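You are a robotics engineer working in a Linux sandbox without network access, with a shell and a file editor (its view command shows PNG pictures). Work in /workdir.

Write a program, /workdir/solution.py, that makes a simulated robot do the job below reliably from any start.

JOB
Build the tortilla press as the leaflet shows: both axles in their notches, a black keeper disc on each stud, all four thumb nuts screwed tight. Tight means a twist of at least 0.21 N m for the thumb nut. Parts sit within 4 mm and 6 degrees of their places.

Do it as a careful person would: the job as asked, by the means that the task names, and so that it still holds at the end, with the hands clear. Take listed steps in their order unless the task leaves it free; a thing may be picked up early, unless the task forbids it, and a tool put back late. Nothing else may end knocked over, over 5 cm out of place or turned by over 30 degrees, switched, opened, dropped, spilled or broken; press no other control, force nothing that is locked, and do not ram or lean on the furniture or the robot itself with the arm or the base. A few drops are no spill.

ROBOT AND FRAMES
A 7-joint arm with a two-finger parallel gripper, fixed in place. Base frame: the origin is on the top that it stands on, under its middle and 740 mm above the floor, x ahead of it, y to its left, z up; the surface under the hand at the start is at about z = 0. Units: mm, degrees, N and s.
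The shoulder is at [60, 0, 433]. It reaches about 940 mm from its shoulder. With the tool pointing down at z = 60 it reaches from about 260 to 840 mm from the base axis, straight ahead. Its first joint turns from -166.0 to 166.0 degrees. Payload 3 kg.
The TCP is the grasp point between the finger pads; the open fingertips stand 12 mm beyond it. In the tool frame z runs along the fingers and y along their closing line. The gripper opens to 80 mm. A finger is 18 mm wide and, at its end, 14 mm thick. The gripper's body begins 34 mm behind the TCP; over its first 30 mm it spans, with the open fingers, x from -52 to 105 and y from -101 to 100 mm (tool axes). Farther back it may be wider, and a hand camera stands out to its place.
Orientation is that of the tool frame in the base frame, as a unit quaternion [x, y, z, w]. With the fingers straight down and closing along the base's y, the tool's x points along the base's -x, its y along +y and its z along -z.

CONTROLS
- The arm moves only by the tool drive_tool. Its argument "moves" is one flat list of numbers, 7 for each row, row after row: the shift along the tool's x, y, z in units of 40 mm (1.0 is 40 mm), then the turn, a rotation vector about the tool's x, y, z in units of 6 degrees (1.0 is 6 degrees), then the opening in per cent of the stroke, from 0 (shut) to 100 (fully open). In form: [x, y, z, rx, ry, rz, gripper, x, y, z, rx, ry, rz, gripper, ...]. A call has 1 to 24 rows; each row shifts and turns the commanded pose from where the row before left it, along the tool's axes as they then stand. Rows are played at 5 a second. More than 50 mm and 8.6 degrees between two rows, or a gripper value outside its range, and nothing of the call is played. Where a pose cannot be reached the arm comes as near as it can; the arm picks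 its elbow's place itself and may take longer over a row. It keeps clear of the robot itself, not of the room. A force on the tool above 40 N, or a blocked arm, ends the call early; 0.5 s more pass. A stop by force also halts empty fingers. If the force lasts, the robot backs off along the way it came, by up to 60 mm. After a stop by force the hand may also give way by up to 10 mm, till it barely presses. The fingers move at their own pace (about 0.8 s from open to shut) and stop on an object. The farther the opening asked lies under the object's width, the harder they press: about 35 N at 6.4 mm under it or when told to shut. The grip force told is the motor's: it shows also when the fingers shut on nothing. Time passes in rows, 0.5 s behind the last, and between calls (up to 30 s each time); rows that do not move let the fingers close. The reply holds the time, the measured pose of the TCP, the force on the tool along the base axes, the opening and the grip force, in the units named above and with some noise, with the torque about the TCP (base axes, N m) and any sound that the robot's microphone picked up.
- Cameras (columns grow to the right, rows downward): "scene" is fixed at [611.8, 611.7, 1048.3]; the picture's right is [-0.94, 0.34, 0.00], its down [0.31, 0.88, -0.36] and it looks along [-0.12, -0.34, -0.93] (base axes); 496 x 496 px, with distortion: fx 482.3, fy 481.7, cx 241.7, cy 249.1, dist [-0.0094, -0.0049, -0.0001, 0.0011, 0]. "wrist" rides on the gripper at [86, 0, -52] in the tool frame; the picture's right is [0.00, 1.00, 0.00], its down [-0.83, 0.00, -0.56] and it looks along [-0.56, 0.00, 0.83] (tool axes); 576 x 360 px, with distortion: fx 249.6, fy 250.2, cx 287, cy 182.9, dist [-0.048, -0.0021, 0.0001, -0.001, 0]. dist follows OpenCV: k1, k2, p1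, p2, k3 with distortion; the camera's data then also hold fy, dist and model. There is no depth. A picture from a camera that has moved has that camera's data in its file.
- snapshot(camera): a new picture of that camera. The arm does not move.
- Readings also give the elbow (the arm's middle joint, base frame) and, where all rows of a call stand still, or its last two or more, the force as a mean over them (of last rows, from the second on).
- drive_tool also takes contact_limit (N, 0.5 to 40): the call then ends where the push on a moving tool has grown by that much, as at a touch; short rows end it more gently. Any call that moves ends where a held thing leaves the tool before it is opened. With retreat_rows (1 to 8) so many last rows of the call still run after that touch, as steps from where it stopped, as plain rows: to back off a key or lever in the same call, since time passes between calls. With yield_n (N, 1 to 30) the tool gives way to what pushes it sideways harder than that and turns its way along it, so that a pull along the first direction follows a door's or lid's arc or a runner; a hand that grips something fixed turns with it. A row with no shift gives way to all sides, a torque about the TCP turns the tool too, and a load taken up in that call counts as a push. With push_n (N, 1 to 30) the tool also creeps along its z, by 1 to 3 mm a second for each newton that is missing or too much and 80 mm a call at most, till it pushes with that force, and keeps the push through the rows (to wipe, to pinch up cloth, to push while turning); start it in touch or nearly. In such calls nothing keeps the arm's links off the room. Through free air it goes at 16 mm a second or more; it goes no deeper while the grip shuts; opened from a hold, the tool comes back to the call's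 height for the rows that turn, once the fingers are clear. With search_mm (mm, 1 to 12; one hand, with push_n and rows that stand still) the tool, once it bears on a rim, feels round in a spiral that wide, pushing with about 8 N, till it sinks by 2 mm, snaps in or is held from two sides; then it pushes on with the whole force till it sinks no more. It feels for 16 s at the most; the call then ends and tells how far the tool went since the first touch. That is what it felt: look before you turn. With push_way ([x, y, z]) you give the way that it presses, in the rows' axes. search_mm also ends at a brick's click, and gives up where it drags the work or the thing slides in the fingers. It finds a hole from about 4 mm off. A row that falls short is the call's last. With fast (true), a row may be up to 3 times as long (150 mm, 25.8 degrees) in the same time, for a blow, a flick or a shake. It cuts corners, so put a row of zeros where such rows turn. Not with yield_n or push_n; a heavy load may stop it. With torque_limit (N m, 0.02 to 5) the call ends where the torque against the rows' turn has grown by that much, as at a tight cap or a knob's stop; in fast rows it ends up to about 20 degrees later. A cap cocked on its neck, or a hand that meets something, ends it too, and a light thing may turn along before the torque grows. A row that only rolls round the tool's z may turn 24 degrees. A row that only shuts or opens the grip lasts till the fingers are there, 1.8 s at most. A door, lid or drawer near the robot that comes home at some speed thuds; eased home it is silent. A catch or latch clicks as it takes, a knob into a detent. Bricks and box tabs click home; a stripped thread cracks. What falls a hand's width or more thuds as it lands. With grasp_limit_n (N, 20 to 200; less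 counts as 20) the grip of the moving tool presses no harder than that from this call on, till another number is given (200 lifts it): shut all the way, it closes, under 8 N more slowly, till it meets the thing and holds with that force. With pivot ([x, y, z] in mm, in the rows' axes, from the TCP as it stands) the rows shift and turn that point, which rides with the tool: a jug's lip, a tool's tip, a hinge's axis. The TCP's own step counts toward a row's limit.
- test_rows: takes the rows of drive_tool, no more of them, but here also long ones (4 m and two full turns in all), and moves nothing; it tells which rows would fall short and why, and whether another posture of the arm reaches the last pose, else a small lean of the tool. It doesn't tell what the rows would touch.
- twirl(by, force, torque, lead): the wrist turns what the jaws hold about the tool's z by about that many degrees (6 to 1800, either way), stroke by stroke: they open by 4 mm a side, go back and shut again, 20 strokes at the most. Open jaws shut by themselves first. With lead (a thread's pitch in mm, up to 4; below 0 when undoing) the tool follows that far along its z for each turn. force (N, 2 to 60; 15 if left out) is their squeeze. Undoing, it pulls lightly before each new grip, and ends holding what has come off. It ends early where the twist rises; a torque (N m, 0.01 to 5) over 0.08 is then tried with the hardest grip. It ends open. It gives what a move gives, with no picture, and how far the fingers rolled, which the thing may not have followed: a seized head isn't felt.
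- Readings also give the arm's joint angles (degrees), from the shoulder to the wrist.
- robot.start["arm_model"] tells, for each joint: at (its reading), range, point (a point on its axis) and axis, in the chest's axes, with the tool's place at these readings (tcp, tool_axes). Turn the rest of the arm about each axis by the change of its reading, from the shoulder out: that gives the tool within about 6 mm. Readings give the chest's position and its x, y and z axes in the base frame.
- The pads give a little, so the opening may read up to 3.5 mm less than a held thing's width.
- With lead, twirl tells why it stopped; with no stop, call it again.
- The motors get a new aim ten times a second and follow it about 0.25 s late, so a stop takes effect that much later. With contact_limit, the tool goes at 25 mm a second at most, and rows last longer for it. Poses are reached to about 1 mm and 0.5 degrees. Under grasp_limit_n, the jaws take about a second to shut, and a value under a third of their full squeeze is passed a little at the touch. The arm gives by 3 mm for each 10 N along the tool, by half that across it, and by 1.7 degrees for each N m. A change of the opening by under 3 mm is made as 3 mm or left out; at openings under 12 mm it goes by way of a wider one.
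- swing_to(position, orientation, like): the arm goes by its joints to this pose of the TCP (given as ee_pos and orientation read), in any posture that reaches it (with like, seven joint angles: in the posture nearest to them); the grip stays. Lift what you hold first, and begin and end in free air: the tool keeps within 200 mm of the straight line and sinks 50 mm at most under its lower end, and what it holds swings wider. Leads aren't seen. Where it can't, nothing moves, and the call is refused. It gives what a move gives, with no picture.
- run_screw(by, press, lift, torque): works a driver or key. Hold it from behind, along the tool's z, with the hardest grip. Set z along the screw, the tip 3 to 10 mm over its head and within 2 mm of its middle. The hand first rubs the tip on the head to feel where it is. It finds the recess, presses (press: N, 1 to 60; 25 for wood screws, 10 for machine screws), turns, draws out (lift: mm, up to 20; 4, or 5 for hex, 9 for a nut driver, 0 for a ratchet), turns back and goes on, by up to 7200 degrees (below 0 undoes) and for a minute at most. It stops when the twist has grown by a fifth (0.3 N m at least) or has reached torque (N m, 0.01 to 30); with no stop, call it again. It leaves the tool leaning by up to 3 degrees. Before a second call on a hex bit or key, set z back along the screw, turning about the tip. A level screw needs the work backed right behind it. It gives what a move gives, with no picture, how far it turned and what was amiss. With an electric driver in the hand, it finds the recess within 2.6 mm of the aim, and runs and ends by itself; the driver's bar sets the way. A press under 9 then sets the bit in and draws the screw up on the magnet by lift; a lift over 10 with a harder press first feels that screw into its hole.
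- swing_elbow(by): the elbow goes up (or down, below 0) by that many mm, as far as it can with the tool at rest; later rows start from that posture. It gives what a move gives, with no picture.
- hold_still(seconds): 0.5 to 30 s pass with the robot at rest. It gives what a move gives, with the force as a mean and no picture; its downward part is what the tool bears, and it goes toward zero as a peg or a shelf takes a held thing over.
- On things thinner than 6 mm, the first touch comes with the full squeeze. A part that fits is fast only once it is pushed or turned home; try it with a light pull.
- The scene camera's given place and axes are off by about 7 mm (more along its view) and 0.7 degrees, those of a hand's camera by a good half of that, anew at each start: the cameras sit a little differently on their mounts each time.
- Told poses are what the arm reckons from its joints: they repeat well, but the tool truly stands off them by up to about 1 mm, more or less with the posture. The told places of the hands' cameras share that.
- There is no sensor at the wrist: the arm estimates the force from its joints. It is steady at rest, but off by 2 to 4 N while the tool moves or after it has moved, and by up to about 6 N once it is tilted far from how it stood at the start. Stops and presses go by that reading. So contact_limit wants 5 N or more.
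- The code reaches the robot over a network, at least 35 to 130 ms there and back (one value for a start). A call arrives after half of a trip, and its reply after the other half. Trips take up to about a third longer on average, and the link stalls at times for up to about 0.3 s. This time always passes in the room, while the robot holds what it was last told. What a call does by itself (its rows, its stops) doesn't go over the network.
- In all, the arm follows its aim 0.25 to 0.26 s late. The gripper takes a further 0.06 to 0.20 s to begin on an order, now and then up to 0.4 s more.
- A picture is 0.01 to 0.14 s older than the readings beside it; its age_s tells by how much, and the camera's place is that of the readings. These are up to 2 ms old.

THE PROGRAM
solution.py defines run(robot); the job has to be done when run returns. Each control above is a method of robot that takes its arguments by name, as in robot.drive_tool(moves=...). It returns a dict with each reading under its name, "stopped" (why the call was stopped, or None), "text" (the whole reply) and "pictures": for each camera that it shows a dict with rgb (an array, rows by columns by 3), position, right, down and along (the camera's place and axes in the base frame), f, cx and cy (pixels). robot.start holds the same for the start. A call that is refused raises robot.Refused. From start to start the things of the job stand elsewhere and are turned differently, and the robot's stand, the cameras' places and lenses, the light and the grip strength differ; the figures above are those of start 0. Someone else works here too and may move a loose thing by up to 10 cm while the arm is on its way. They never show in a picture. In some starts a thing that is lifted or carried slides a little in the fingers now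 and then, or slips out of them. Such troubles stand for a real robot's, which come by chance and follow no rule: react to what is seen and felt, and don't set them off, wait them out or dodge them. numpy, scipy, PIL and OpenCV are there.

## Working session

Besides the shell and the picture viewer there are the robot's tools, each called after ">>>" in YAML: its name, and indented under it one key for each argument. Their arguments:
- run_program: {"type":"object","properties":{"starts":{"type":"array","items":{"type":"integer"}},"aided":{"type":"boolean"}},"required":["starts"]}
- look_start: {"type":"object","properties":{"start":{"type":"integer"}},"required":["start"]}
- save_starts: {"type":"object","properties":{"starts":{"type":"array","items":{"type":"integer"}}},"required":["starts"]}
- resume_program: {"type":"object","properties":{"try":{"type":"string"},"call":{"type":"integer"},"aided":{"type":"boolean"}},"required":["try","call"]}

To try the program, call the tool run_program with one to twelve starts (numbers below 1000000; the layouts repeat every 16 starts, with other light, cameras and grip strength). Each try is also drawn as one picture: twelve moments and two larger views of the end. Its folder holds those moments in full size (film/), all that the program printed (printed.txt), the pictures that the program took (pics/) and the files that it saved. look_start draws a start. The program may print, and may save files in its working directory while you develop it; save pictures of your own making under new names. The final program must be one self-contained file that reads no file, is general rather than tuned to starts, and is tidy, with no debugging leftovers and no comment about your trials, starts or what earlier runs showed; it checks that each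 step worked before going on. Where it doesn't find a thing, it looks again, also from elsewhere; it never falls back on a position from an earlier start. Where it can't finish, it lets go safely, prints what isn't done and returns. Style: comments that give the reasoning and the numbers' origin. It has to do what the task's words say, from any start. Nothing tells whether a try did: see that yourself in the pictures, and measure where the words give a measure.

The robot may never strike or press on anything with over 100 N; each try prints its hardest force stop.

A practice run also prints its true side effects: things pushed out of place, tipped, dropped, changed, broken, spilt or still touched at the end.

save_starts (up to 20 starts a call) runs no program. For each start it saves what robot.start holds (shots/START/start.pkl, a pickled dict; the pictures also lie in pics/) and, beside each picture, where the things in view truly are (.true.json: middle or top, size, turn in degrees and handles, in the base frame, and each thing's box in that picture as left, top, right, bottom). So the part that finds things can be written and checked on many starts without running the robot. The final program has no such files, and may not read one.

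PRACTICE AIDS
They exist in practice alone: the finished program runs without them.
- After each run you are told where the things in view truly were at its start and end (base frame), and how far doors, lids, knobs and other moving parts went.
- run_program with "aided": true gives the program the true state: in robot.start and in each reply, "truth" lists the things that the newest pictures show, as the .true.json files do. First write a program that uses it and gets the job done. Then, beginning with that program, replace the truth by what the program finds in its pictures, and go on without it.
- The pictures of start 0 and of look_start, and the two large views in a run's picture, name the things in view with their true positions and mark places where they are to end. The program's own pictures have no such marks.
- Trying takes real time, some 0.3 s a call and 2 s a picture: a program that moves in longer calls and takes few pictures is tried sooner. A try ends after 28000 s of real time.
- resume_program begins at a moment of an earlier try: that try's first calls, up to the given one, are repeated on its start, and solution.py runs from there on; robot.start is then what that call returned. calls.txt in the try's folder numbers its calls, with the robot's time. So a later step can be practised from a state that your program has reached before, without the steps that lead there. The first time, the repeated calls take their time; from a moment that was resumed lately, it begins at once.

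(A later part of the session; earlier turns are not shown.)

```bash
cd /workdir/dev; cat p2_vision.py
```

```text
# ------------------------------------------------------------------------------------- pictures

class View:
    """One picture and its camera; `mount` corrects the camera's told pose."""

    def __init__(self, picture, mount=np.zeros(6), finger_gap=None):
        self.rgb = picture["rgb"]
        self.smooth = cv2.GaussianBlur(self.rgb.astype(np.float32), (0, 0), .7)
        self.focal = np.array([picture["f"], picture["fy"]])
        self.centre, self.dist = np.array([picture["cx"], picture["cy"]]), np.array(picture["dist"])
        axes = np.column_stack([picture["right"], picture["down"], picture["along"]])
        self.told = pose_of(picture["position"], Rotation.from_matrix(axes).as_matrix())
        self.pose = self.told @ twist(mount)
        self.tool = self.told @ inv(CAMERA)   # of use for the wrist camera alone
        self.free = np.zeros(self.rgb.shape[:2], np.uint8)
        self.free[4:-4, 4:-4] = 1
        if finger_gap is not None:
            self.hide_fingers(finger_gap)

    def hide_fingers(self, gap):
        """Mask each finger's tip and shank, taken as boxes in the tool frame."""
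        for side in (-1, 1):
            for xs, ys, zs in (((-10, 10), (-1, 16), (-9, 13)), ((-12, 11), (8, 28), (-34, -8))):
                corners = np.array(list(itertools.product(xs, side * (gap / 2 + np.array(ys)), zs)))
                uv = self.project(apply(self.tool, corners))
                cv2.fillConvexPoly(self.free, cv2.convexHull(uv.round().astype(np.int32)), 0)

    @property
    def eye(self):
        return self.pose[:3, 3]

    def project(self, points, pose=None):
        pose = self.pose if pose is None else pose
        q = (points - pose[:3, 3]) @ pose[:3, :3]
        x, y = (q[..., i] / np.maximum(q[..., 2], 1.) for i in (0, 1))
        r2 = np.minimum(x * x + y * y, 3.)  # the lens model folds over far outside the picture
        k1, k2, p1, p2, k3 = self.dist
        gain = 1 + r2 * (k1 + r2 * (k2 + r2 * k3))
        return np.stack([x * gain + 2 * p1 * x * y + p2 * (r2 + 2 * x * x),
                         y * gain + p1 * (r2 + 2 * y * y) + 2 * p2 * x * y], -1) * self.focal + self.centre

    def read(self, image, uv):
        uv = uv.astype(np.float32)
        return cv2.remap(image, uv[..., 0], uv[..., 1], cv2.INTER_LINEAR)

    def sees(self, points, others=()):
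        seen = self.read(self.free, self.project(points)[None])[0] > 0
        for other in others:
            back = inv(other.pose)
            seen &= ~blocked(apply(back, points), apply(back, self.eye), other.shape.boxes, .5)
        return seen

    def grain(self, points):
        """The length on a level surface that one pixel covers at these points."""
        ray = points - self.eye
        return norm(ray, axis=-1) ** 2 / np.maximum(-ray[..., 2], 1.) / self.focal[0]

    def colour(self, thing, others=()):
        face = apply(thing.pose, thing.shape.face)
        face = face[self.sees(face, others)]
        return np.median(self.read(self.smooth, self.project(face)[None])[0], 0) if len(face) else None

    def edges(self, thing, others, reach, lost=0.):
        """Look across each visible edge of the model, up to `reach` pixels, for the picture's edge.

        Returns the model points' numbers, the pixels found, the normals and the edges' strengths.
        """
        shape, T = thing.shape, thing.pose
        eye = apply(inv(T), self.eye)
        points = apply(T, shape.outline(eye, lost)[0])
        ok = self.sees(points, others) & shape.shows(eye)
        uv = self.project(points)
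        along = self.project(points + shape.tangent @ T[:3, :3].T) - uv
        along /= norm(along, axis=1)[:, None] + 1e-9
        # Two edges that run side by side within the blur can't be told apart: keep the main one.
        index = np.flatnonzero(ok)
        a, b = index[cKDTree(uv[index]).query_pairs(2.5, output_type="ndarray")].T
        close = (shape.edge[a] != shape.edge[b]) & (abs((along[a] * along[b]).sum(1)) > .9)
        a, b = a[close], b[close]
        ok[a[~shape.search[a]]] = ok[b[~shape.search[b]]] = False
        index = np.flatnonzero(ok)
        uv, along = uv[index], along[index]
        normal = along[:, ::-1] * [-1, 1]
        if not len(index):
            return index, uv, normal, np.zeros(0)
        steps = np.arange(-reach - 2, reach + 2.1, .5)
        across = uv[:, None] + steps[:, None] * normal[:, None]
        profile = sum(self.read(self.smooth, across + k * along[:, None]) for k in (-1, 0, 1)) / 3
        step = norm(profile[:, 6:-2] - profile[:, 2:-6], axis=2)
        groove = np.maximum((profile[:, 8:] + profile[:, :-8]) / 2 - profile[:, 4:-4], 0).sum(2)
        contrast = np.where(shape.groove[index, None], groove, step)
        steps = steps[4:-4]
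        peak = (contrast[:, 1:-1] >= contrast[:, :-2]) & (contrast[:, 1:-1] > contrast[:, 2:])
        best = np.argmax(peak * contrast[:, 1:-1] * np.exp(-(steps[1:-1] / reach) ** 2), 1) + 1
        left, top, right = (contrast[np.arange(len(index)), best + k] for k in (-1, 0, 1))
        offset = steps[best] + np.clip(.25 * (left - right) / np.minimum(left - 2 * top + right, -1e-6), -.5, .5)
        # Grain and noise reach about 5 grey levels; from 20 on an edge counts in full.
        return index, uv + normal * offset[:, None], normal, np.clip((top - 5) / 15, 0, 1) * peak.any(1)


# The wrist camera in the tool frame, as the robot's description gives it.
CAMERA = pose_of([86.3, 0, -52], np.column_stack([[0, 1, 0], [-.8271, 0, -.562], [-.562, 0, .8271]]))
MOUNT_ERROR = np.array([4, 4, 4, .5, .5, .5])

# How far a pose may differ from a guess: shifts along, then turns about, the thing's own axes.
LEVEL = np.array([20, 20, 2, .05, .05, 20])
LYING = np.array([20, 20, .1, .05, .05, 20])
ASKEW = np.array([20, 20, 4, 10, 10, 20])
FREE = np.full(6, 10.)


def fit(thing, views, spread=LEVEL, others=(), reaches=(4, 3, 2, 1.5), frame=np.eye(4), mount=None):
    """Move the thing till its edges lie on those of the pictures; sets its pose and its score.

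    The pose is held to the guess by `spread`, along the axes of `frame` (given in the thing's own).
    With a `mount`, the camera's mount is fitted too, and returned.
    """
    shape, guess, unframe = thing.shape, thing.pose @ frame, inv(frame)
    x = np.zeros(7) if mount is None else np.r_[np.zeros(7), mount]   # the pose, the width lost in shade, the mount
    prior = 1 / np.r_[spread, shape.dim, MOUNT_ERROR][:len(x)]
    for reach in reaches:
        found = [(view, *view.edges(thing, others, reach, x[6])) for view in views]
        found = [(view, [shape.outline(apply(inv(thing.pose), view.eye), lost)[0][i] for lost in (0, 1)],
                  uv, normal, strength, i) for view, i, uv, normal, strength in found if len(i)]
        if not found:
            thing.score = thing.shown = 0.
            return mount

        def misses(x):
            T = guess @ twist(x[:6]) @ unframe
            return np.concatenate([
                ((view.project(apply(T, full + x[6] * (less - full)), None if mount is None else view.told @ twist(x[7:]))
                  - uv) * normal).sum(1) for view, (full, less), uv, normal, _, _ in found])

        strength = np.concatenate([f[4] for f in found])
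        index = np.concatenate([f[5] for f in found])
        miss = misses(x)
        jacobian = np.column_stack([misses(x + d) - miss for d in np.eye(len(x)) * .01]) / .01
        step = np.zeros(len(x))
        for _ in range(5):
            weight = strength * shape.weight[index] / (1 + ((miss + jacobian @ step) / (reach / 3)) ** 2)
            step = -np.linalg.solve((jacobian.T * weight) @ jacobian + np.diag(prior ** 2),
                                    (jacobian.T * weight) @ miss + prior ** 2 * x)
        x = x + step
        thing.pose = guess @ twist(x[:6]) @ unframe
        if mount is not None:
            for view in views:
                view.pose = view.told @ twist(x[7:])
    # The score is the share of the visible edges that the pictures confirm.
    hit = np.minimum(2 * strength, 1) * (abs(miss + jacobian @ step) < .8)
    thing.shown = shape.weight[index].sum()
    thing.score = float(hit @ shape.weight[index] / (thing.shown + 8))
    return None if mount is None else x[7:]


def coloured_right(kind, rgb):
    """Wide limits, for the light and the cameras' colour casts differ, and brass may glare white."""
    r, g, b = np.moveaxis(rgb, -1, 0) + 1.
    if kind in ("base", "plate"):
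        return (r > 1.15 * g) & (g > 1.3 * b) & (g > 60)
    if kind in ("yoke", "post"):
        return (r > 1.12 * g) & (r < 2.2 * g) & (g < 150)
    if kind == "lever":
        return (r > 1.45 * g) & (g < 1.4 * b)
    if kind == "disc":
        return (r < 1.4 * b) & (g < 160)
    if kind == "nut":
        return (g > 1.4 * b) & (r < 1.6 * g) | (g > 215)
    if kind == "tray":
        return (r < 2 * b) & (g < 170)
    return (r < 1.65 * b) & (g > 80)


class Survey:
    """Pictures laid onto level planes over a square of the table, and searched there."""

    # Cell size, and the step and the range of the turns tried: the rim moves by about a cell a step.
    SEARCH = {"base": (3., 3, 360), "leaflet": (5., 2, 360), "tray": (5., 3, 180), "plate": (3., 4, 360),
              "lever": (3., 3, 180), "yoke": (1.5, 3, 180),
              "post": (1.5, 10, 360), "disc": (1.5, 360, 360), "nut": (1.5, 360, 360)}

    def __init__(self, views, low, high, others=()):
        self.views, self.low, self.high, self.others = views, np.array(low), np.array(high), list(others)
        self.layers = {}

    def layer(self, z, cell):
        """At height z: the edges' direction, as a vector of the doubled angle, and the colour."""
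        if (z, cell) not in self.layers:
            x, y = np.meshgrid(*(np.arange(a, b, cell) for a, b in zip(self.low, self.high)))
            points = np.stack([x, y, 0 * x + z], -1).astype(np.float32)
            total, weights = np.zeros(x.shape, np.complex64), np.full(x.shape, 1e-6, np.float32)
            colour = np.zeros(points.shape, np.float32)
            for view in self.views:
                uv, grain = view.project(points), view.grain(points)
                free = view.free.copy()
                for other in self.others:
                    for box in other.corners():
                        if box[:, 2].max() > z + 3 and ((box - view.eye) @ view.pose[:3, 2]).min() > 10:
                            box[:, 2] = np.maximum(box[:, 2], z)
                            outline = np.clip(view.project(box), -3000, 3000).astype(np.int32)
                            cv2.fillConvexPoly(free, cv2.convexHull(outline), 0)
                seen = cv2.erode(view.read(free, uv), np.ones((3, 3), np.uint8))
                rgb = view.read(view.smooth, uv)
                image = cv2.GaussianBlur(np.log(rgb + 40), (0, 0), .7)
                gradient = cv2.Sobel(image, -1, 1, 0) + 1j * cv2.Sobel(image, -1, 0, 1)
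                edge = (gradient ** 2).sum(2) * np.clip(grain / cell, 1, 2) ** 2
                weight = seen / np.maximum(grain, .6) ** 4  # the sharpest view of a spot counts most
                total += weight * edge / (abs(edge) + .12)
                colour += weight[..., None] * rgb
                weights += weight
            total /= weights
            self.layers[z, cell] = (cv2.GaussianBlur(np.dstack([total.real, total.imag]), (0, 0), .7),
                                    colour / weights[..., None])
        return self.layers[z, cell]

    def guesses(self, kind, floor, count):
        """The poses at which the thing's top edges match the layers best."""
        shape, (cell, turn, turns) = SHAPES[kind], self.SEARCH[kind]
        corner = (shape.point + np.sqrt(2) * shape.outward * shape.radius[:, None]).round(3)
        point, tangent, weight = (a[shape.search] for a in (corner, shape.tangent, shape.weight))
        half = int(norm(point[:, :2], axis=1).max() / cell) + 2
        best = best_yaw = None
        for yaw in range(0, turns, turn):
            spin = np.exp(1j * np.radians(yaw))
            at = (point[:, 0] + 1j * point[:, 1]) * spin / cell + half * (1 + 1j)
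            normal = -((tangent[:, 0] + 1j * tangent[:, 1]) * spin) ** 2 * weight / weight.sum()
            match = 0
            for z in np.unique(point[:, 2]):
                on = point[:, 2] == z
                stamp = np.zeros((2 * half + 1, 2 * half + 1, 2), np.float32)
                np.add.at(stamp, (at[on].imag.round().astype(int), at[on].real.round().astype(int)),
                          np.c_[normal[on].real, normal[on].imag])
                layer = cv2.copyMakeBorder(self.layer(z + floor, cell)[0], *[half] * 4, cv2.BORDER_CONSTANT)
                match = match + cv2.matchTemplate(layer, stamp, cv2.TM_CCORR)
            if best is None:
                best, best_yaw = match, np.zeros(match.shape)
            best_yaw[match > best], best = yaw, np.maximum(best, match)
        rows, columns = np.indices(best.shape)
        spin, share = np.exp(1j * np.radians(best_yaw)) / cell, 0
        for z in np.unique(shape.face[:, 2]):   # the look of the face, at each cell's best turn
            edges, colour = self.layer(z + floor, cell)
            right = coloured_right(kind, colour).astype(np.float32)
            if kind == "leaflet":   # its print tells it from the floor, which is as pale
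                right *= np.minimum(cv2.blur(norm(edges, axis=2), (9, 9)) / .15, 1)
            for x, y, _ in shape.face[shape.face[:, 2] == z]:
                at = columns + 1j * rows + (x + 1j * y) * spin
                share += cv2.remap(right, np.float32(at.real), np.float32(at.imag), cv2.INTER_LINEAR) / len(shape.face)
        best *= share
        for _ in range(count):
            row, column = np.unravel_index(best.argmax(), best.shape)
            if best[row, column] < (.03 if kind == "leaflet" else .1):
                return
            yield flat(*(self.low + [column * cell, row * cell]), floor, best_yaw[row, column])
            cv2.circle(best, (int(column), int(row)), int(max(15 / cell, half / 3)), 0, -1)

    def best_views(self, thing, count=3):
        points = apply(thing.pose, thing.shape.point[thing.shape.search])
        worth = [(view.sees(points, self.others) / view.grain(points)).mean() for view in self.views]
        return [self.views[i] for i in np.argsort(worth)[::-1][:count] if worth[i] > .5 * max(worth)]

    def find(self, kind, count, floor=TRAY_FLOOR / 2, reaches=(4, 3, 2, 1.5)):
        """Up to `count` fitted candidates of the right colour, the best first."""
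        found = []
        for pose in self.guesses(kind, floor, count):
            ends = (0, 180) if kind in ("lever", "base", "post") else (0,)
            slides = (0, 8, -8, 16, -16) if kind == "lever" else (0,)   # its long edges match anywhere along them
            rivals = [Thing(kind, pose @ flat(x, yaw=yaw)) for x in slides for yaw in ends]
            views = self.best_views(rivals[0])
            for rival in rivals:
                fit(rival, views, LEVEL, self.others, reaches)
            thing = max(rivals, key=lambda rival: rival.score)
            colours = [view.colour(thing, self.others) for view in views]
            if any(rgb is not None and coloured_right(kind, rgb) for rgb in colours):
                found.append(thing)
        return sorted(found, key=lambda thing: -thing.score)



class Hunt:
    """The search for a part that fell and may lie in any pose, in several pictures at once.

    Many resting poses are drawn by lot, and those whose edges come near the pictures' are improved.
    """

    SIZE, FOCAL, BINS = (620, 390), 250., 8   # the pictures are redrawn without distortion
    CELL = 3.

    def __init__(self, views, centre, others, floor):
        self.views, self.centre, self.others = views, centre, others
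        self.maps = [self.edge_maps(view) for view in views]
        self.low = np.float32(centre[:2] - 330)
        x, y = np.meshgrid(*(np.arange(a, a + 660, self.CELL) for a in self.low))
        heights = floor(np.c_[x.ravel(), y.ravel(), np.zeros(x.size)]).reshape(x.shape).astype(np.float32)
        self.heights = cv2.erode(heights, np.ones((5, 5), np.uint8))   # a guess may be a little inside its prop

    def edge_maps(self, view):
        """For each direction, the distance to the nearest such edge; and the depth from which on the view is blocked."""
        u, v = np.meshgrid(*(np.arange(n) - n / 2 for n in self.SIZE))
        rays = np.dstack([u / self.FOCAL, v / self.FOCAL, 0 * u + 1]) @ view.pose[:3, :3].T
        uv = view.project(view.eye + 100 * rays)
        image = np.log(view.read(view.smooth, uv) + 25)
        doubled = ((cv2.Sobel(image, -1, 1, 0) + 1j * cv2.Sobel(image, -1, 0, 1)) ** 2).sum(2)
        gradient, free = 1000 * np.sqrt(doubled), view.read(view.free, uv) > 0
        edge = (cv2.Canny(np.int16(gradient.real), np.int16(gradient.imag), 180, 320, L2gradient=True) > 0) & free
        near = [edge & ((doubled * np.exp(-2j * np.pi * k / self.BINS)).real < -.75 * abs(doubled)) for k in range(self.BINS)]
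        depth = np.where(free, 2000., 0.)[::4, ::4]
        for other in self.others:
            back = inv(other.pose)
            local = rays[::4, ::4] @ back[:3, :3].T + 1e-9
            for low, high in other.shape.boxes - apply(back, view.eye):
                enter, leave = np.minimum(low / local, high / local).max(2), np.maximum(low / local, high / local).min(2)
                depth = np.where((0 < enter) & (enter < leave), np.minimum(depth, enter + 10), depth)
        return [cv2.distanceTransform(np.uint8(~on), cv2.DIST_L2, 3) for on in near], np.float32(depth)

    def rest(self, poses, shape):
        """Lower or raise each pose till the part lies on what is under it."""
        x, y, z = np.moveaxis(poses[:, :3] @ np.float32(np.insert(box_edges(shape.boxes, 25), 3, 1, 1).T), 1, 0)
        under = cv2.remap(self.heights, (x - self.low[0]) / self.CELL, (y - self.low[1]) / self.CELL, cv2.INTER_NEAREST)
        poses[:, 2, 3] += (under - z).max(1)
        return poses

    def rater(self, shape, reach):
        """A function that tells how much nearer than by chance the edges of each pose are to the pictures'."""
        pick = np.linspace(0, len(shape.point) - 1, 90).astype(int)
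        point = np.float32(np.insert(shape.point + shape.outward * shape.radius[:, None], 3, 1, 1)[pick].T)
        tangent, middle = np.float32(shape.tangent[pick].T), middle_of(shape)
        sights = np.float32([shape.shows(middle + 300 * sight)[pick] * shape.weight[pick] for sight in SIGHTS])
        sights /= sights.sum(1)[:, None] + 5
        gains = [[np.maximum(1 - distance / reach, 0) for distance in distances] for distances, _ in self.maps]
        gains = [np.vstack([gain - cv2.blur(gain, (41, 41)) for gain in of_view]) for of_view in gains]

        def rate(poses):
            total = 0
            for view, gain, (_, depth) in zip(self.views, gains, self.maps):
                seen = np.float32(inv(view.pose)[:3]) @ poses
                (x, y, z), (dx, dy, dz) = np.moveaxis(seen @ point, 1, 0), np.moveaxis(seen[..., :3] @ tangent, 1, 0)
                x, y = x / z, y / z
                way = np.floor(cv2.phase(dx - x * dz, dy - y * dz) * np.float32(self.BINS / np.pi) + .5) % self.BINS
                u, v = x * self.FOCAL + self.SIZE[0] / 2, y * self.FOCAL + self.SIZE[1] / 2
                near = cv2.remap(gain, u, v + way * self.SIZE[1], cv2.INTER_NEAREST)
                near *= (z > 20) & (z < cv2.remap(depth, u / 4, v / 4, cv2.INTER_NEAREST))
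                sight = -np.einsum("ni,nij->nj", seen @ np.float32([*middle, 1]), seen[..., :3])
                total += (near * sights[(sight @ SIGHTS.T).argmax(1)]).sum(1)
            return total
        return lambda poses: np.concatenate([rate(poses[k:k + 2000]) for k in range(0, len(poses), 2000)])

    def guesses(self, kind, random, count=300000, span=150):
        shape = SHAPES[kind]
        middle, size = middle_of(shape), norm(np.ptp(shape.point, axis=0)) / 3

        def resting(turns, places):
            poses = np.tile(np.eye(4, dtype=np.float32), (len(turns), 1, 1))
            poses[:, :3, :3], poses[:, :3, 3] = turns, places - turns @ middle
            return np.concatenate([self.rest(poses[k:k + 5000], shape) for k in range(0, len(poses), 5000)])

        # It lies on one of its faces, or leans from there over one edge or two.
        angles = random.uniform(-1, 1, (count, 3)) * [45, 45, 180] * (random.random((count, 3)) < [.5, .5, 1])
        turns = Rotation.from_euler("xyz", angles, degrees=True).as_matrix() @ random.choice(RESTS[kind], count)[:, :3, :3]
        poses = resting(turns, self.centre + random.uniform(-span, span, (count, 3)))
        for reach, keep, tries in ((12, 3000, 0), (12, 1000, 15), (8, 300, 30), (5, 80, 50), (3, 30, 80)):
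            rate = self.rater(shape, reach)
            for step in (reach / 2, reach / 3, reach / 4) if tries else ():
                change = random.normal(0, step, (2, len(poses), tries, 3)) * (np.arange(tries) > 0)[:, None]
                turns = Rotation.from_rotvec(change[0].reshape(-1, 3) / size).as_matrix() @ poses[:, :3, :3].repeat(tries, 0)
                moved = resting(turns, (poses[:, :3] @ [*middle, 1]).repeat(tries, 0) + change[1].reshape(-1, 3))
                poses = moved[rate(moved).reshape(-1, tries).argmax(1) + np.arange(len(poses)) * tries]
            rating = rate(poses); order = np.argsort(-rating)[:keep]  #D
            poses = poses[order]; self.rating = rating[order]  #D
        return np.float64(poses)

    def find(self, kind, random):
        """Fitted candidates of the right colour, the best first."""
        middle, found, tried = middle_of(SHAPES[kind]), [], []
        # A post is a plain block but for its notch and hole, a lever but for its axle.
        turns = {"post": 180 * np.eye(4, 3), "lever": [(0, 0, 0), (0, 0, 180)]}.get(kind, [(0, 0, 0)])
        twins = [pose_of(middle) @ twist([0, 0, 0, *turn]) @ pose_of(-middle) for turn in turns]
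        for pose in self.guesses(kind, random):
            if len(tried) == 8 or any(norm(untwist(inv(other) @ pose)) < 8 for other in tried):
                continue
            tried.append(pose)
            for twin in twins:
                thing = Thing(kind, pose_of(pose[:3, 3], Rotation.from_matrix(pose[:3, :3]).as_matrix()) @ twin)
                fit(thing, self.views, FREE, self.others, (5, 4, 3, 2, 1.5))
                if thing.shape.drum and thing.pose[2, 2] < 0:
                    thing.pose = thing.pose @ pose_of(middle) @ FACES[3] @ pose_of(-middle)
                inside = apply(thing.pose, thing.shape.face)
                colours = np.vstack([view.read(view.smooth, view.project(inside)[None])[0] for view in self.views])
                if coloured_right(kind, colours).mean() > .3:
                    found.append(thing)
        return sorted(found, key=lambda thing: (.4 - thing.score) * thing.shown)
```

```bash
cd /workdir/dev; cat p3_arm.py
```

```text
# ------------------------------------------------------------------------------ reach and room

SHOULDER = np.array([60., 0., 433.])
FINGERTIP = 12.   # beyond the TCP
SAFE_Z = 340.     # the fingers pass over the leaflet, the tallest thing here
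STEEP = -.45      # the tool's z has to point down more than this, 63 degrees from the vertical
LOOSE_TOP = 75.   # no loose part stands higher, so a way above this is safe from those that were moved


def polar(position):
    """Distance and direction of a place from the first joint's axis."""
    x, y = position[:2] - SHOULDER[:2]
    return np.hypot(x, y), np.degrees(np.arctan2(y, x))


def roll_of(tool):
    """The tool's heading against the arm's. The last joint allows about -119 to 209 degrees."""
    upright = twist(np.r_[0, 0, 0, -lean_of(tool)]) @ tool
    return wrap(yaw_of(upright) - polar(tool[:3, 3])[1] - 45) + 45


def lean_of(tool):
    """The rotation vector that takes straight down to the tool's z."""
    axis = np.cross([0, 0, -1.], tool[:3, 2])
    return axis / (norm(axis) + 1e-12) * tilt_of(tool)


def tool_at(radius, direction, z, roll, *lean):
    turned = twist([0, 0, 0, *(lean or (0, 0, 0))]) @ flat(yaw=direction + roll) @ DOWN
    return pose_of(np.r_[SHOULDER[:2], z] + radius * heading(direction), turned[:3, :3])


def coordinates(tool):
    """The reverse of tool_at()."""
    return np.array([*polar(tool[:3, 3]), tool[2, 3], roll_of(tool), *lean_of(tool)])


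class Kinematics:
    def __init__(self, start):
        model, chest = start["arm_model"], np.array(start["chest position"])
        self.at, self.range = np.array(model["at"]), np.array(model["range"])
        self.point, self.axis = np.array(model["point"]) + chest, np.array(model["axis"])
        self.axis /= norm(self.axis, axis=1)[:, None]
        axes = Rotation.from_matrix(np.transpose(model["tool_axes"])).as_matrix()
        self.tool = pose_of(model["tcp"] + chest, axes)

    def forward(self, joints):
        """The tool's pose, and a point on and the direction of each joint's axis."""
        turns = Rotation.from_rotvec(self.axis * np.radians(joints - self.at)[:, None]).as_matrix()
        T, points, axes = np.eye(4), [], []
        for point, axis, turn in zip(self.point, self.axis, turns):
            points.append(apply(T, point))
            axes.append(T[:3, :3] @ axis)
            T = T @ pose_of(point - turn @ point, turn)
        return T @ self.tool, np.array(points), np.array(axes)

    def solve(self, tool):
        """Joint angles for a pose, with the elbow up and room left at every joint; else None."""
        radius, direction = polar(tool[:3, 3])
        joints = np.array([direction, radius / 9 - 10, 0, np.clip(215 - radius / 5, 60, 160), 0, 25, -roll_of(tool)])
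        free = np.array([0, 1, 3, 4, 5, 6])  # the third joint stays at zero, which keeps the elbow up
        for _ in range(25):
            T, points, axes = self.forward(joints)
            turn = Rotation.from_matrix(tool[:3, :3] @ T[:3, :3].T).as_rotvec()
            miss = np.r_[tool[:3, 3] - T[:3, 3], 300 * turn]
            if norm(miss) < .3:
                inside = (joints > self.range[:, 0] + [3, 3, 3, 32, 3, 5, 10]).all()
                return joints if inside and (joints < self.range[:, 1] - [3, 3, 3, 1, 3, 5, 10]).all() else None
            J = np.vstack([np.cross(axes, T[:3, 3] - points).T, 300 * axes.T])[:, free]
            step = np.linalg.solve(J.T @ J + 30 * np.eye(6), J.T @ miss)
            joints[free] += np.degrees(step) / max(1, abs(step).max() / .4)
        return None


def hand_boxes(gap):
    """The hand in the tool frame: the robot's description, refined by touching it on a stud."""
    s = Shape()
    for side in (-1, 1):
        s.box(-9, 9, side * gap / 2, side * (gap / 2 + 14), -8, FINGERTIP)
        s.box(-10.5, 10.5, side * (gap / 2 + 8), side * (gap / 2 + 26), -34, -8)
    s.box(-21, 21, -101, 101, -60, -34)    # the body, which grows thicker upward
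    s.box(-24, 24, -103, 103, -90, -60)
    s.box(-32, 32, -104, 104, -105, -90)
    s.box(-52, -20, -20, 20, -85, -43)     # the block on its back
    for x0, x1, z in ((86, 105, -48), (76, 86, -53), (66, 76, -59), (20, 66, -68)):
        s.box(x0, x1, -18, 18, -100, z)    # the slanting camera and its bracket
    s.box(-52, 52, -104, 104, -145, -105)  # the wrist
    s.box(-52, 52, -52, 52, -260, -145)
    return s.boxes


class Body:
    """The hand at one opening, with what it carries, for telling how near it comes to things."""

    # The leaflet's and the stand's models are the least exact.
    MARGIN = {"leaflet": 3., "stand": 4.}

    def __init__(self, gap, load=None, grip=None):
        self.boxes = hand_boxes(gap)
        self.points = box_edges(self.boxes)
        self.hull = self.points[self.points[:, 2] <= -34]   # all but the fingers has to stay off the table
        self.load = None if load is None else (load.shape.boxes, grip)
        if load is not None:
            carried = apply(grip, box_edges(load.shape.boxes))
            self.points, self.hull = np.r_[self.points, carried], np.r_[self.hull, carried]

    def clearance(self, tool, things, enough=30.):
        """Two boxes are nearest at an edge of one or a corner of the other, so both are tried."""
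        points, back = apply(tool, self.points), inv(tool)
        low, high = points.min(0) - enough, points.max(0) + enough
        least = min(enough, apply(tool, self.hull)[:, 2].min() - TRAY_FLOOR)
        for thing in things:
            corners = thing.corners().reshape(-1, 3)
            a, b = corners.min(0), corners.max(0)
            if (a > high).any() or (b < low).any():
                continue
            corners = apply(back, corners)
            gaps = [box_distance(corners, self.boxes)]
            if self.load:
                gaps.append(box_distance(apply(inv(self.load[1]), corners), self.load[0]))
            near = points[((points > a - enough) & (points < b + enough)).all(1)]
            if len(near):
                gaps.append(thing.distance(near))
            least = min(least, np.concatenate(gaps).min() - self.MARGIN.get(thing.kind, 0))
        return least


@functools.lru_cache(None)
def body_at(gap):
    return Body(gap)


# -------------------------------------------------------------------------------------- the arm

class Trouble(Exception):
    """A step went wrong; the text says how."""


class Moved(Trouble):
    """A part is not where it should be; `where` is the place to start looking."""

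    def __init__(self, text, where):
        super().__init__(text)
        self.where = where


class Fell(Moved):
    """The same for a part that may have tipped over."""


class Arm:
    def __init__(self, robot):
        self.robot, self.kinematics = robot, Kinematics(robot.start)
        self.mount = np.zeros(6)
        self.biases = [View(robot.start["pictures"]["wrist"]).tool[:3, 3] - robot.start["ee_pos"]]
        self.note(robot.start)
        self.opening = self.gap
        self.held = None   # the thing in the fingers
        self.grip = None   # and its pose in the tool frame
        self.squared = None   # that pose as it was planned
        self.drops = 0

    def note(self, reply):
        self.pose = pose_of(reply["ee_pos"] + np.median(self.biases, 0),
                            Rotation.from_quat(reply["orientation"]).as_matrix())
        self.gap, self.reply = reply["finger_gap"], reply
        return reply["stopped"]

    def look(self):
        """A wrist picture. Its camera's place tells the tool's pose more finely than the readings do."""
        view = View(self.robot.snapshot(camera="wrist")["pictures"]["wrist"], self.mount, self.gap)
        self.biases.append(view.tool[:3, 3] - self.reply["ee_pos"])
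        self.pose = view.tool
        if self.held:
            self.held.pose = self.pose @ self.grip
        return view

    def body(self):
        return Body(self.gap if self.held else self.opening, self.held, self.grip)

    def rows(self, poses, start):
        steps = [untwist(inv(a) @ b) / [40, 40, 40, 6, 6, 6] for a, b in zip([start] + poses, poses)]
        return [float(x) for step in steps for x in (*step, min(100, self.opening / .8))]

    def play(self, poses, **options):
        """Drive through the poses, a row each. Returns why the arm stopped early, or None."""
        start = self.pose
        for first in range(0, len(poses), 24):
            part = poses[first:first + 24]
            stopped = self.note(self.robot.drive_tool(moves=self.rows(part, start), **options))
            if stopped: print('  stop', stopped[:100], self.gap) if 'grew' not in stopped and 'sank' not in stopped else 0  #D
            if stopped and "left the tool" in stopped:   # give the fingers time to shut on nothing
                self.note(self.robot.hold_still(seconds=.6))
            if self.held and self.gap < 8:
                thing, self.held, self.drops = self.held, None, self.drops + 1
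                way = np.array([start] + part)   # the arm notices some two rows late
                row = max(0, norm(way[:, :3, 3] - self.pose[:3, 3], axis=1).argmin() - 2)
                raise Fell(f"the {thing.kind} slipped out of the fingers", apply(way[row] @ self.grip, middle_of(thing.shape)))
            if stopped:
                return stopped
            start = part[-1]
        return None

    def line(self, goal, step=30., rest=0, **options):
        way = untwist(inv(self.pose) @ goal)
        count = int(max(norm(way[:3]) / step, norm(way[3:]) / 6)) + 1
        return self.play([self.pose @ twist(way * (k + 1) / count) for k in range(count)] + [goal] * rest, **options)

    def settle(self, goal, points=np.zeros((1, 3)), within=.4):
        """Friction leaves the arm up to 1 mm off; nudge it till these tool points are nearer than that."""
        for _ in range(5):
            miss = apply(self.pose, points) - apply(goal, points)
            if norm(miss[:, :2], axis=1).max() < within and abs(miss[:, 2]).max() < 2 * within:
                break
            stopped = self.line(self.pose @ twist(.7 * untwist(inv(self.pose) @ goal)), 4, contact_limit=12)
            if stopped:
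                return stopped
        return None

    def fingers(self, opening, **options):
        self.opening = opening
        self.note(self.robot.drive_tool(moves=self.rows([self.pose] * 2, self.pose), **options))

    def reaches(self, tool, things=()):
        """Whether the joints allow the pose, with the wrist and the forearm clear of tall things."""
        joints = self.kinematics.solve(tool) if tool[2, 2] < STEEP and -105 <= roll_of(tool) <= 195 else None
        if joints is None:
            return False
        elbow, wrist = self.kinematics.forward(joints)[1][[3, 4]]
        forearm = np.linspace(wrist, elbow, 6)
        return all(thing.distance(forearm).min() > 90 for thing in things if thing.kind in ("leaflet", "base"))

    def within_reach(self, tool):
        """The pose, shifted toward the middle of the arm's range as far as it has to be."""
        radius, direction = polar(tool[:3, 3])
        for shift in np.arange(0, 400, 12):
            moved = flat(*np.sign(520 - radius) * shift * heading(direction)) @ tool
            joints = self.kinematics.solve(moved)
            if joints is not None and joints[3] < 170:   # folded further, the arm may swing its elbow round
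                return moved
        return tool

    def sweep(self, a, b, step=36):
        """Poses from a to b round the robot, so that the last joint never has to pass its stop."""
        ends = np.array([coordinates(a), coordinates(b)])
        change = ends[1] - ends[0]
        length = norm([change[0], np.radians(change[1]) * ends[:, 0].max(), change[2]])
        turn = norm([change[1] + change[3], *change[4:]])
        count = int(max(length / step, turn / 7)) + 1
        return [tool_at(*v) for v in np.linspace(*ends, count + 1)[1:]]

    def shaft(self, end, height, body, things, wanted):
        """Poses from an end of a way up to the height, with a step aside first if something overhangs."""
        wanted = min(wanted, body.clearance(end, things) - 1)
        asides = [np.zeros(3)] + [d * heading(a) for d in (30, 60, 90) for a in range(0, 360, 45)]
        for aside in asides:
            beside = flat(*aside) @ end
            top = self.within_reach(raised(beside, height - end[2, 3]))
            poses = [end] + (self.sweep(end, beside, 15) if aside.any() else []) + self.sweep(beside, top)
            fine = self.sweep(end, beside, 10) + self.sweep(beside, top, 15)
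            if all(body.clearance(T, things) >= wanted for T in fine) and all(self.reaches(T) for T in poses[1:]):
                return poses
        return None

    def route(self, goal, things):
        """The lowest way up, across and down that keeps well clear of everything."""
        body, lowest = self.body(), max(self.pose[2, 3], goal[2, 3])
        if norm((goal - self.pose)[:2, 3]) > 30:
            lowest = max(lowest, *(T[2, 3] + LOOSE_TOP - apply(T, body.points)[:, 2].min() for T in (self.pose, goal)))
        for wanted in (25, 12, 4):
            for height in np.r_[lowest, np.arange(lowest + 20, 420, 25)]:
                rise, fall = (self.shaft(end, height, body, things, wanted) for end in (self.pose, goal))
                if not rise or not fall:
                    break
                across = self.sweep(rise[-1], fall[-1])
                if (all(body.clearance(T, things) >= wanted for T in across)
                        and all(self.reaches(T, things) for T in across)):
                    return rise[1:] + across + fall[-2::-1] + [goal]
        return self.winding_route(goal, body, things)

    def winding_route(self, goal, body, things):
        """Where no plain way is clear, two trees of short steps grow from the ends till they meet."""
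        scale = np.array([1, 8, 1, 2, 3, 3, 3])   # about the mm by which the hand's rim moves for each unit
        ends = np.array([coordinates(self.pose), coordinates(goal)])
        tight = np.array([body.clearance(T, things) for T in (self.pose, goal)]) - 1
        low, high = ends.min(0) - [60, 12, 0, 40, 20, 20, 0], ends.max(0) + [120, 12, 0, 40, 20, 20, 0]
        low[2], high[2] = high[2], max(high[2], SAFE_Z + 80)

        def free(v):   # more room is asked for, the farther from the ends
            away, tool = norm((v - ends) * scale, axis=1), tool_at(*v)
            return (body.clearance(tool, things) >= min(12, *(tight + away / 12))
                    and (away.min() < 30 or self.reaches(tool, things)))

        def steps(a, b):
            return list(np.linspace(a, b, int(norm((b - a) * scale) / 14) + 2)[1:])

        def grow(tree, target):
            """A tree is a list of ways from its root. Returns the way that gets nearest the target."""
            way = tree[norm((np.array([way[-1] for way in tree]) - target) * scale, axis=1).argmin()]
            for v in itertools.takewhile(free, steps(way[-1], target)):
                way = way + [v]
                tree.append(way)
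            return way

        trees, random = [[[end]] for end in ends], np.random.default_rng(0)
        for k in range(400):
            first = grow(trees[k % 2], random.uniform(low, high))
            second = grow(trees[1 - k % 2], first[-1])
            if np.allclose(first[-1], second[-1]):
                way = second + first[-2::-1] if k % 2 else first + second[-2::-1]
                for i in list(range(1, len(way) - 1)) * 2:   # the arm would cut sharp corners anyhow
                    if free((way[i - 1] + way[i + 1]) / 2):
                        way[i] = (way[i - 1] + way[i + 1]) / 2
                print('  winding', k, len(way))  #D
                return [tool_at(*v) for v in way[1:]] + [goal]
        raise Trouble("there is no clear way for the arm")

    def untangle(self, things):
        """The arm's own choice of posture drifts toward the joints' stops; swing it back, high up."""
        top = self.within_reach(raised(self.pose, max(0, SAFE_Z + 40 - self.pose[2, 3])))
        self.play(self.route(top, things))
        joints = self.kinematics.solve(top)
        if joints is not None and self.pose[2, 3] > SAFE_Z:
            with contextlib.suppress(self.robot.Refused):   # nothing has moved then
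                self.note(self.robot.swing_to(position=top[:3, 3].tolist(), like=joints.tolist(),
                                              orientation=Rotation.from_matrix(top[:3, :3]).as_quat().tolist()))
            print('  untangled', np.round(self.reply['joint angles']).tolist())  #D

    def travel(self, goal, things):
        for attempt in range(3):
            if attempt == 2 or abs(self.reply["joint angles"][2]) > (70 if self.held else 35):
                self.untangle(things)
            stopped = self.play(self.route(goal, things))
            miss = untwist(inv(self.pose) @ goal)
            if norm(miss[:3]) < 5 and norm(miss[3:]) < 2:
                return
            if stopped and "force" in stopped:
                break
        raise Trouble(f"the arm did not get there ({stopped})")
```

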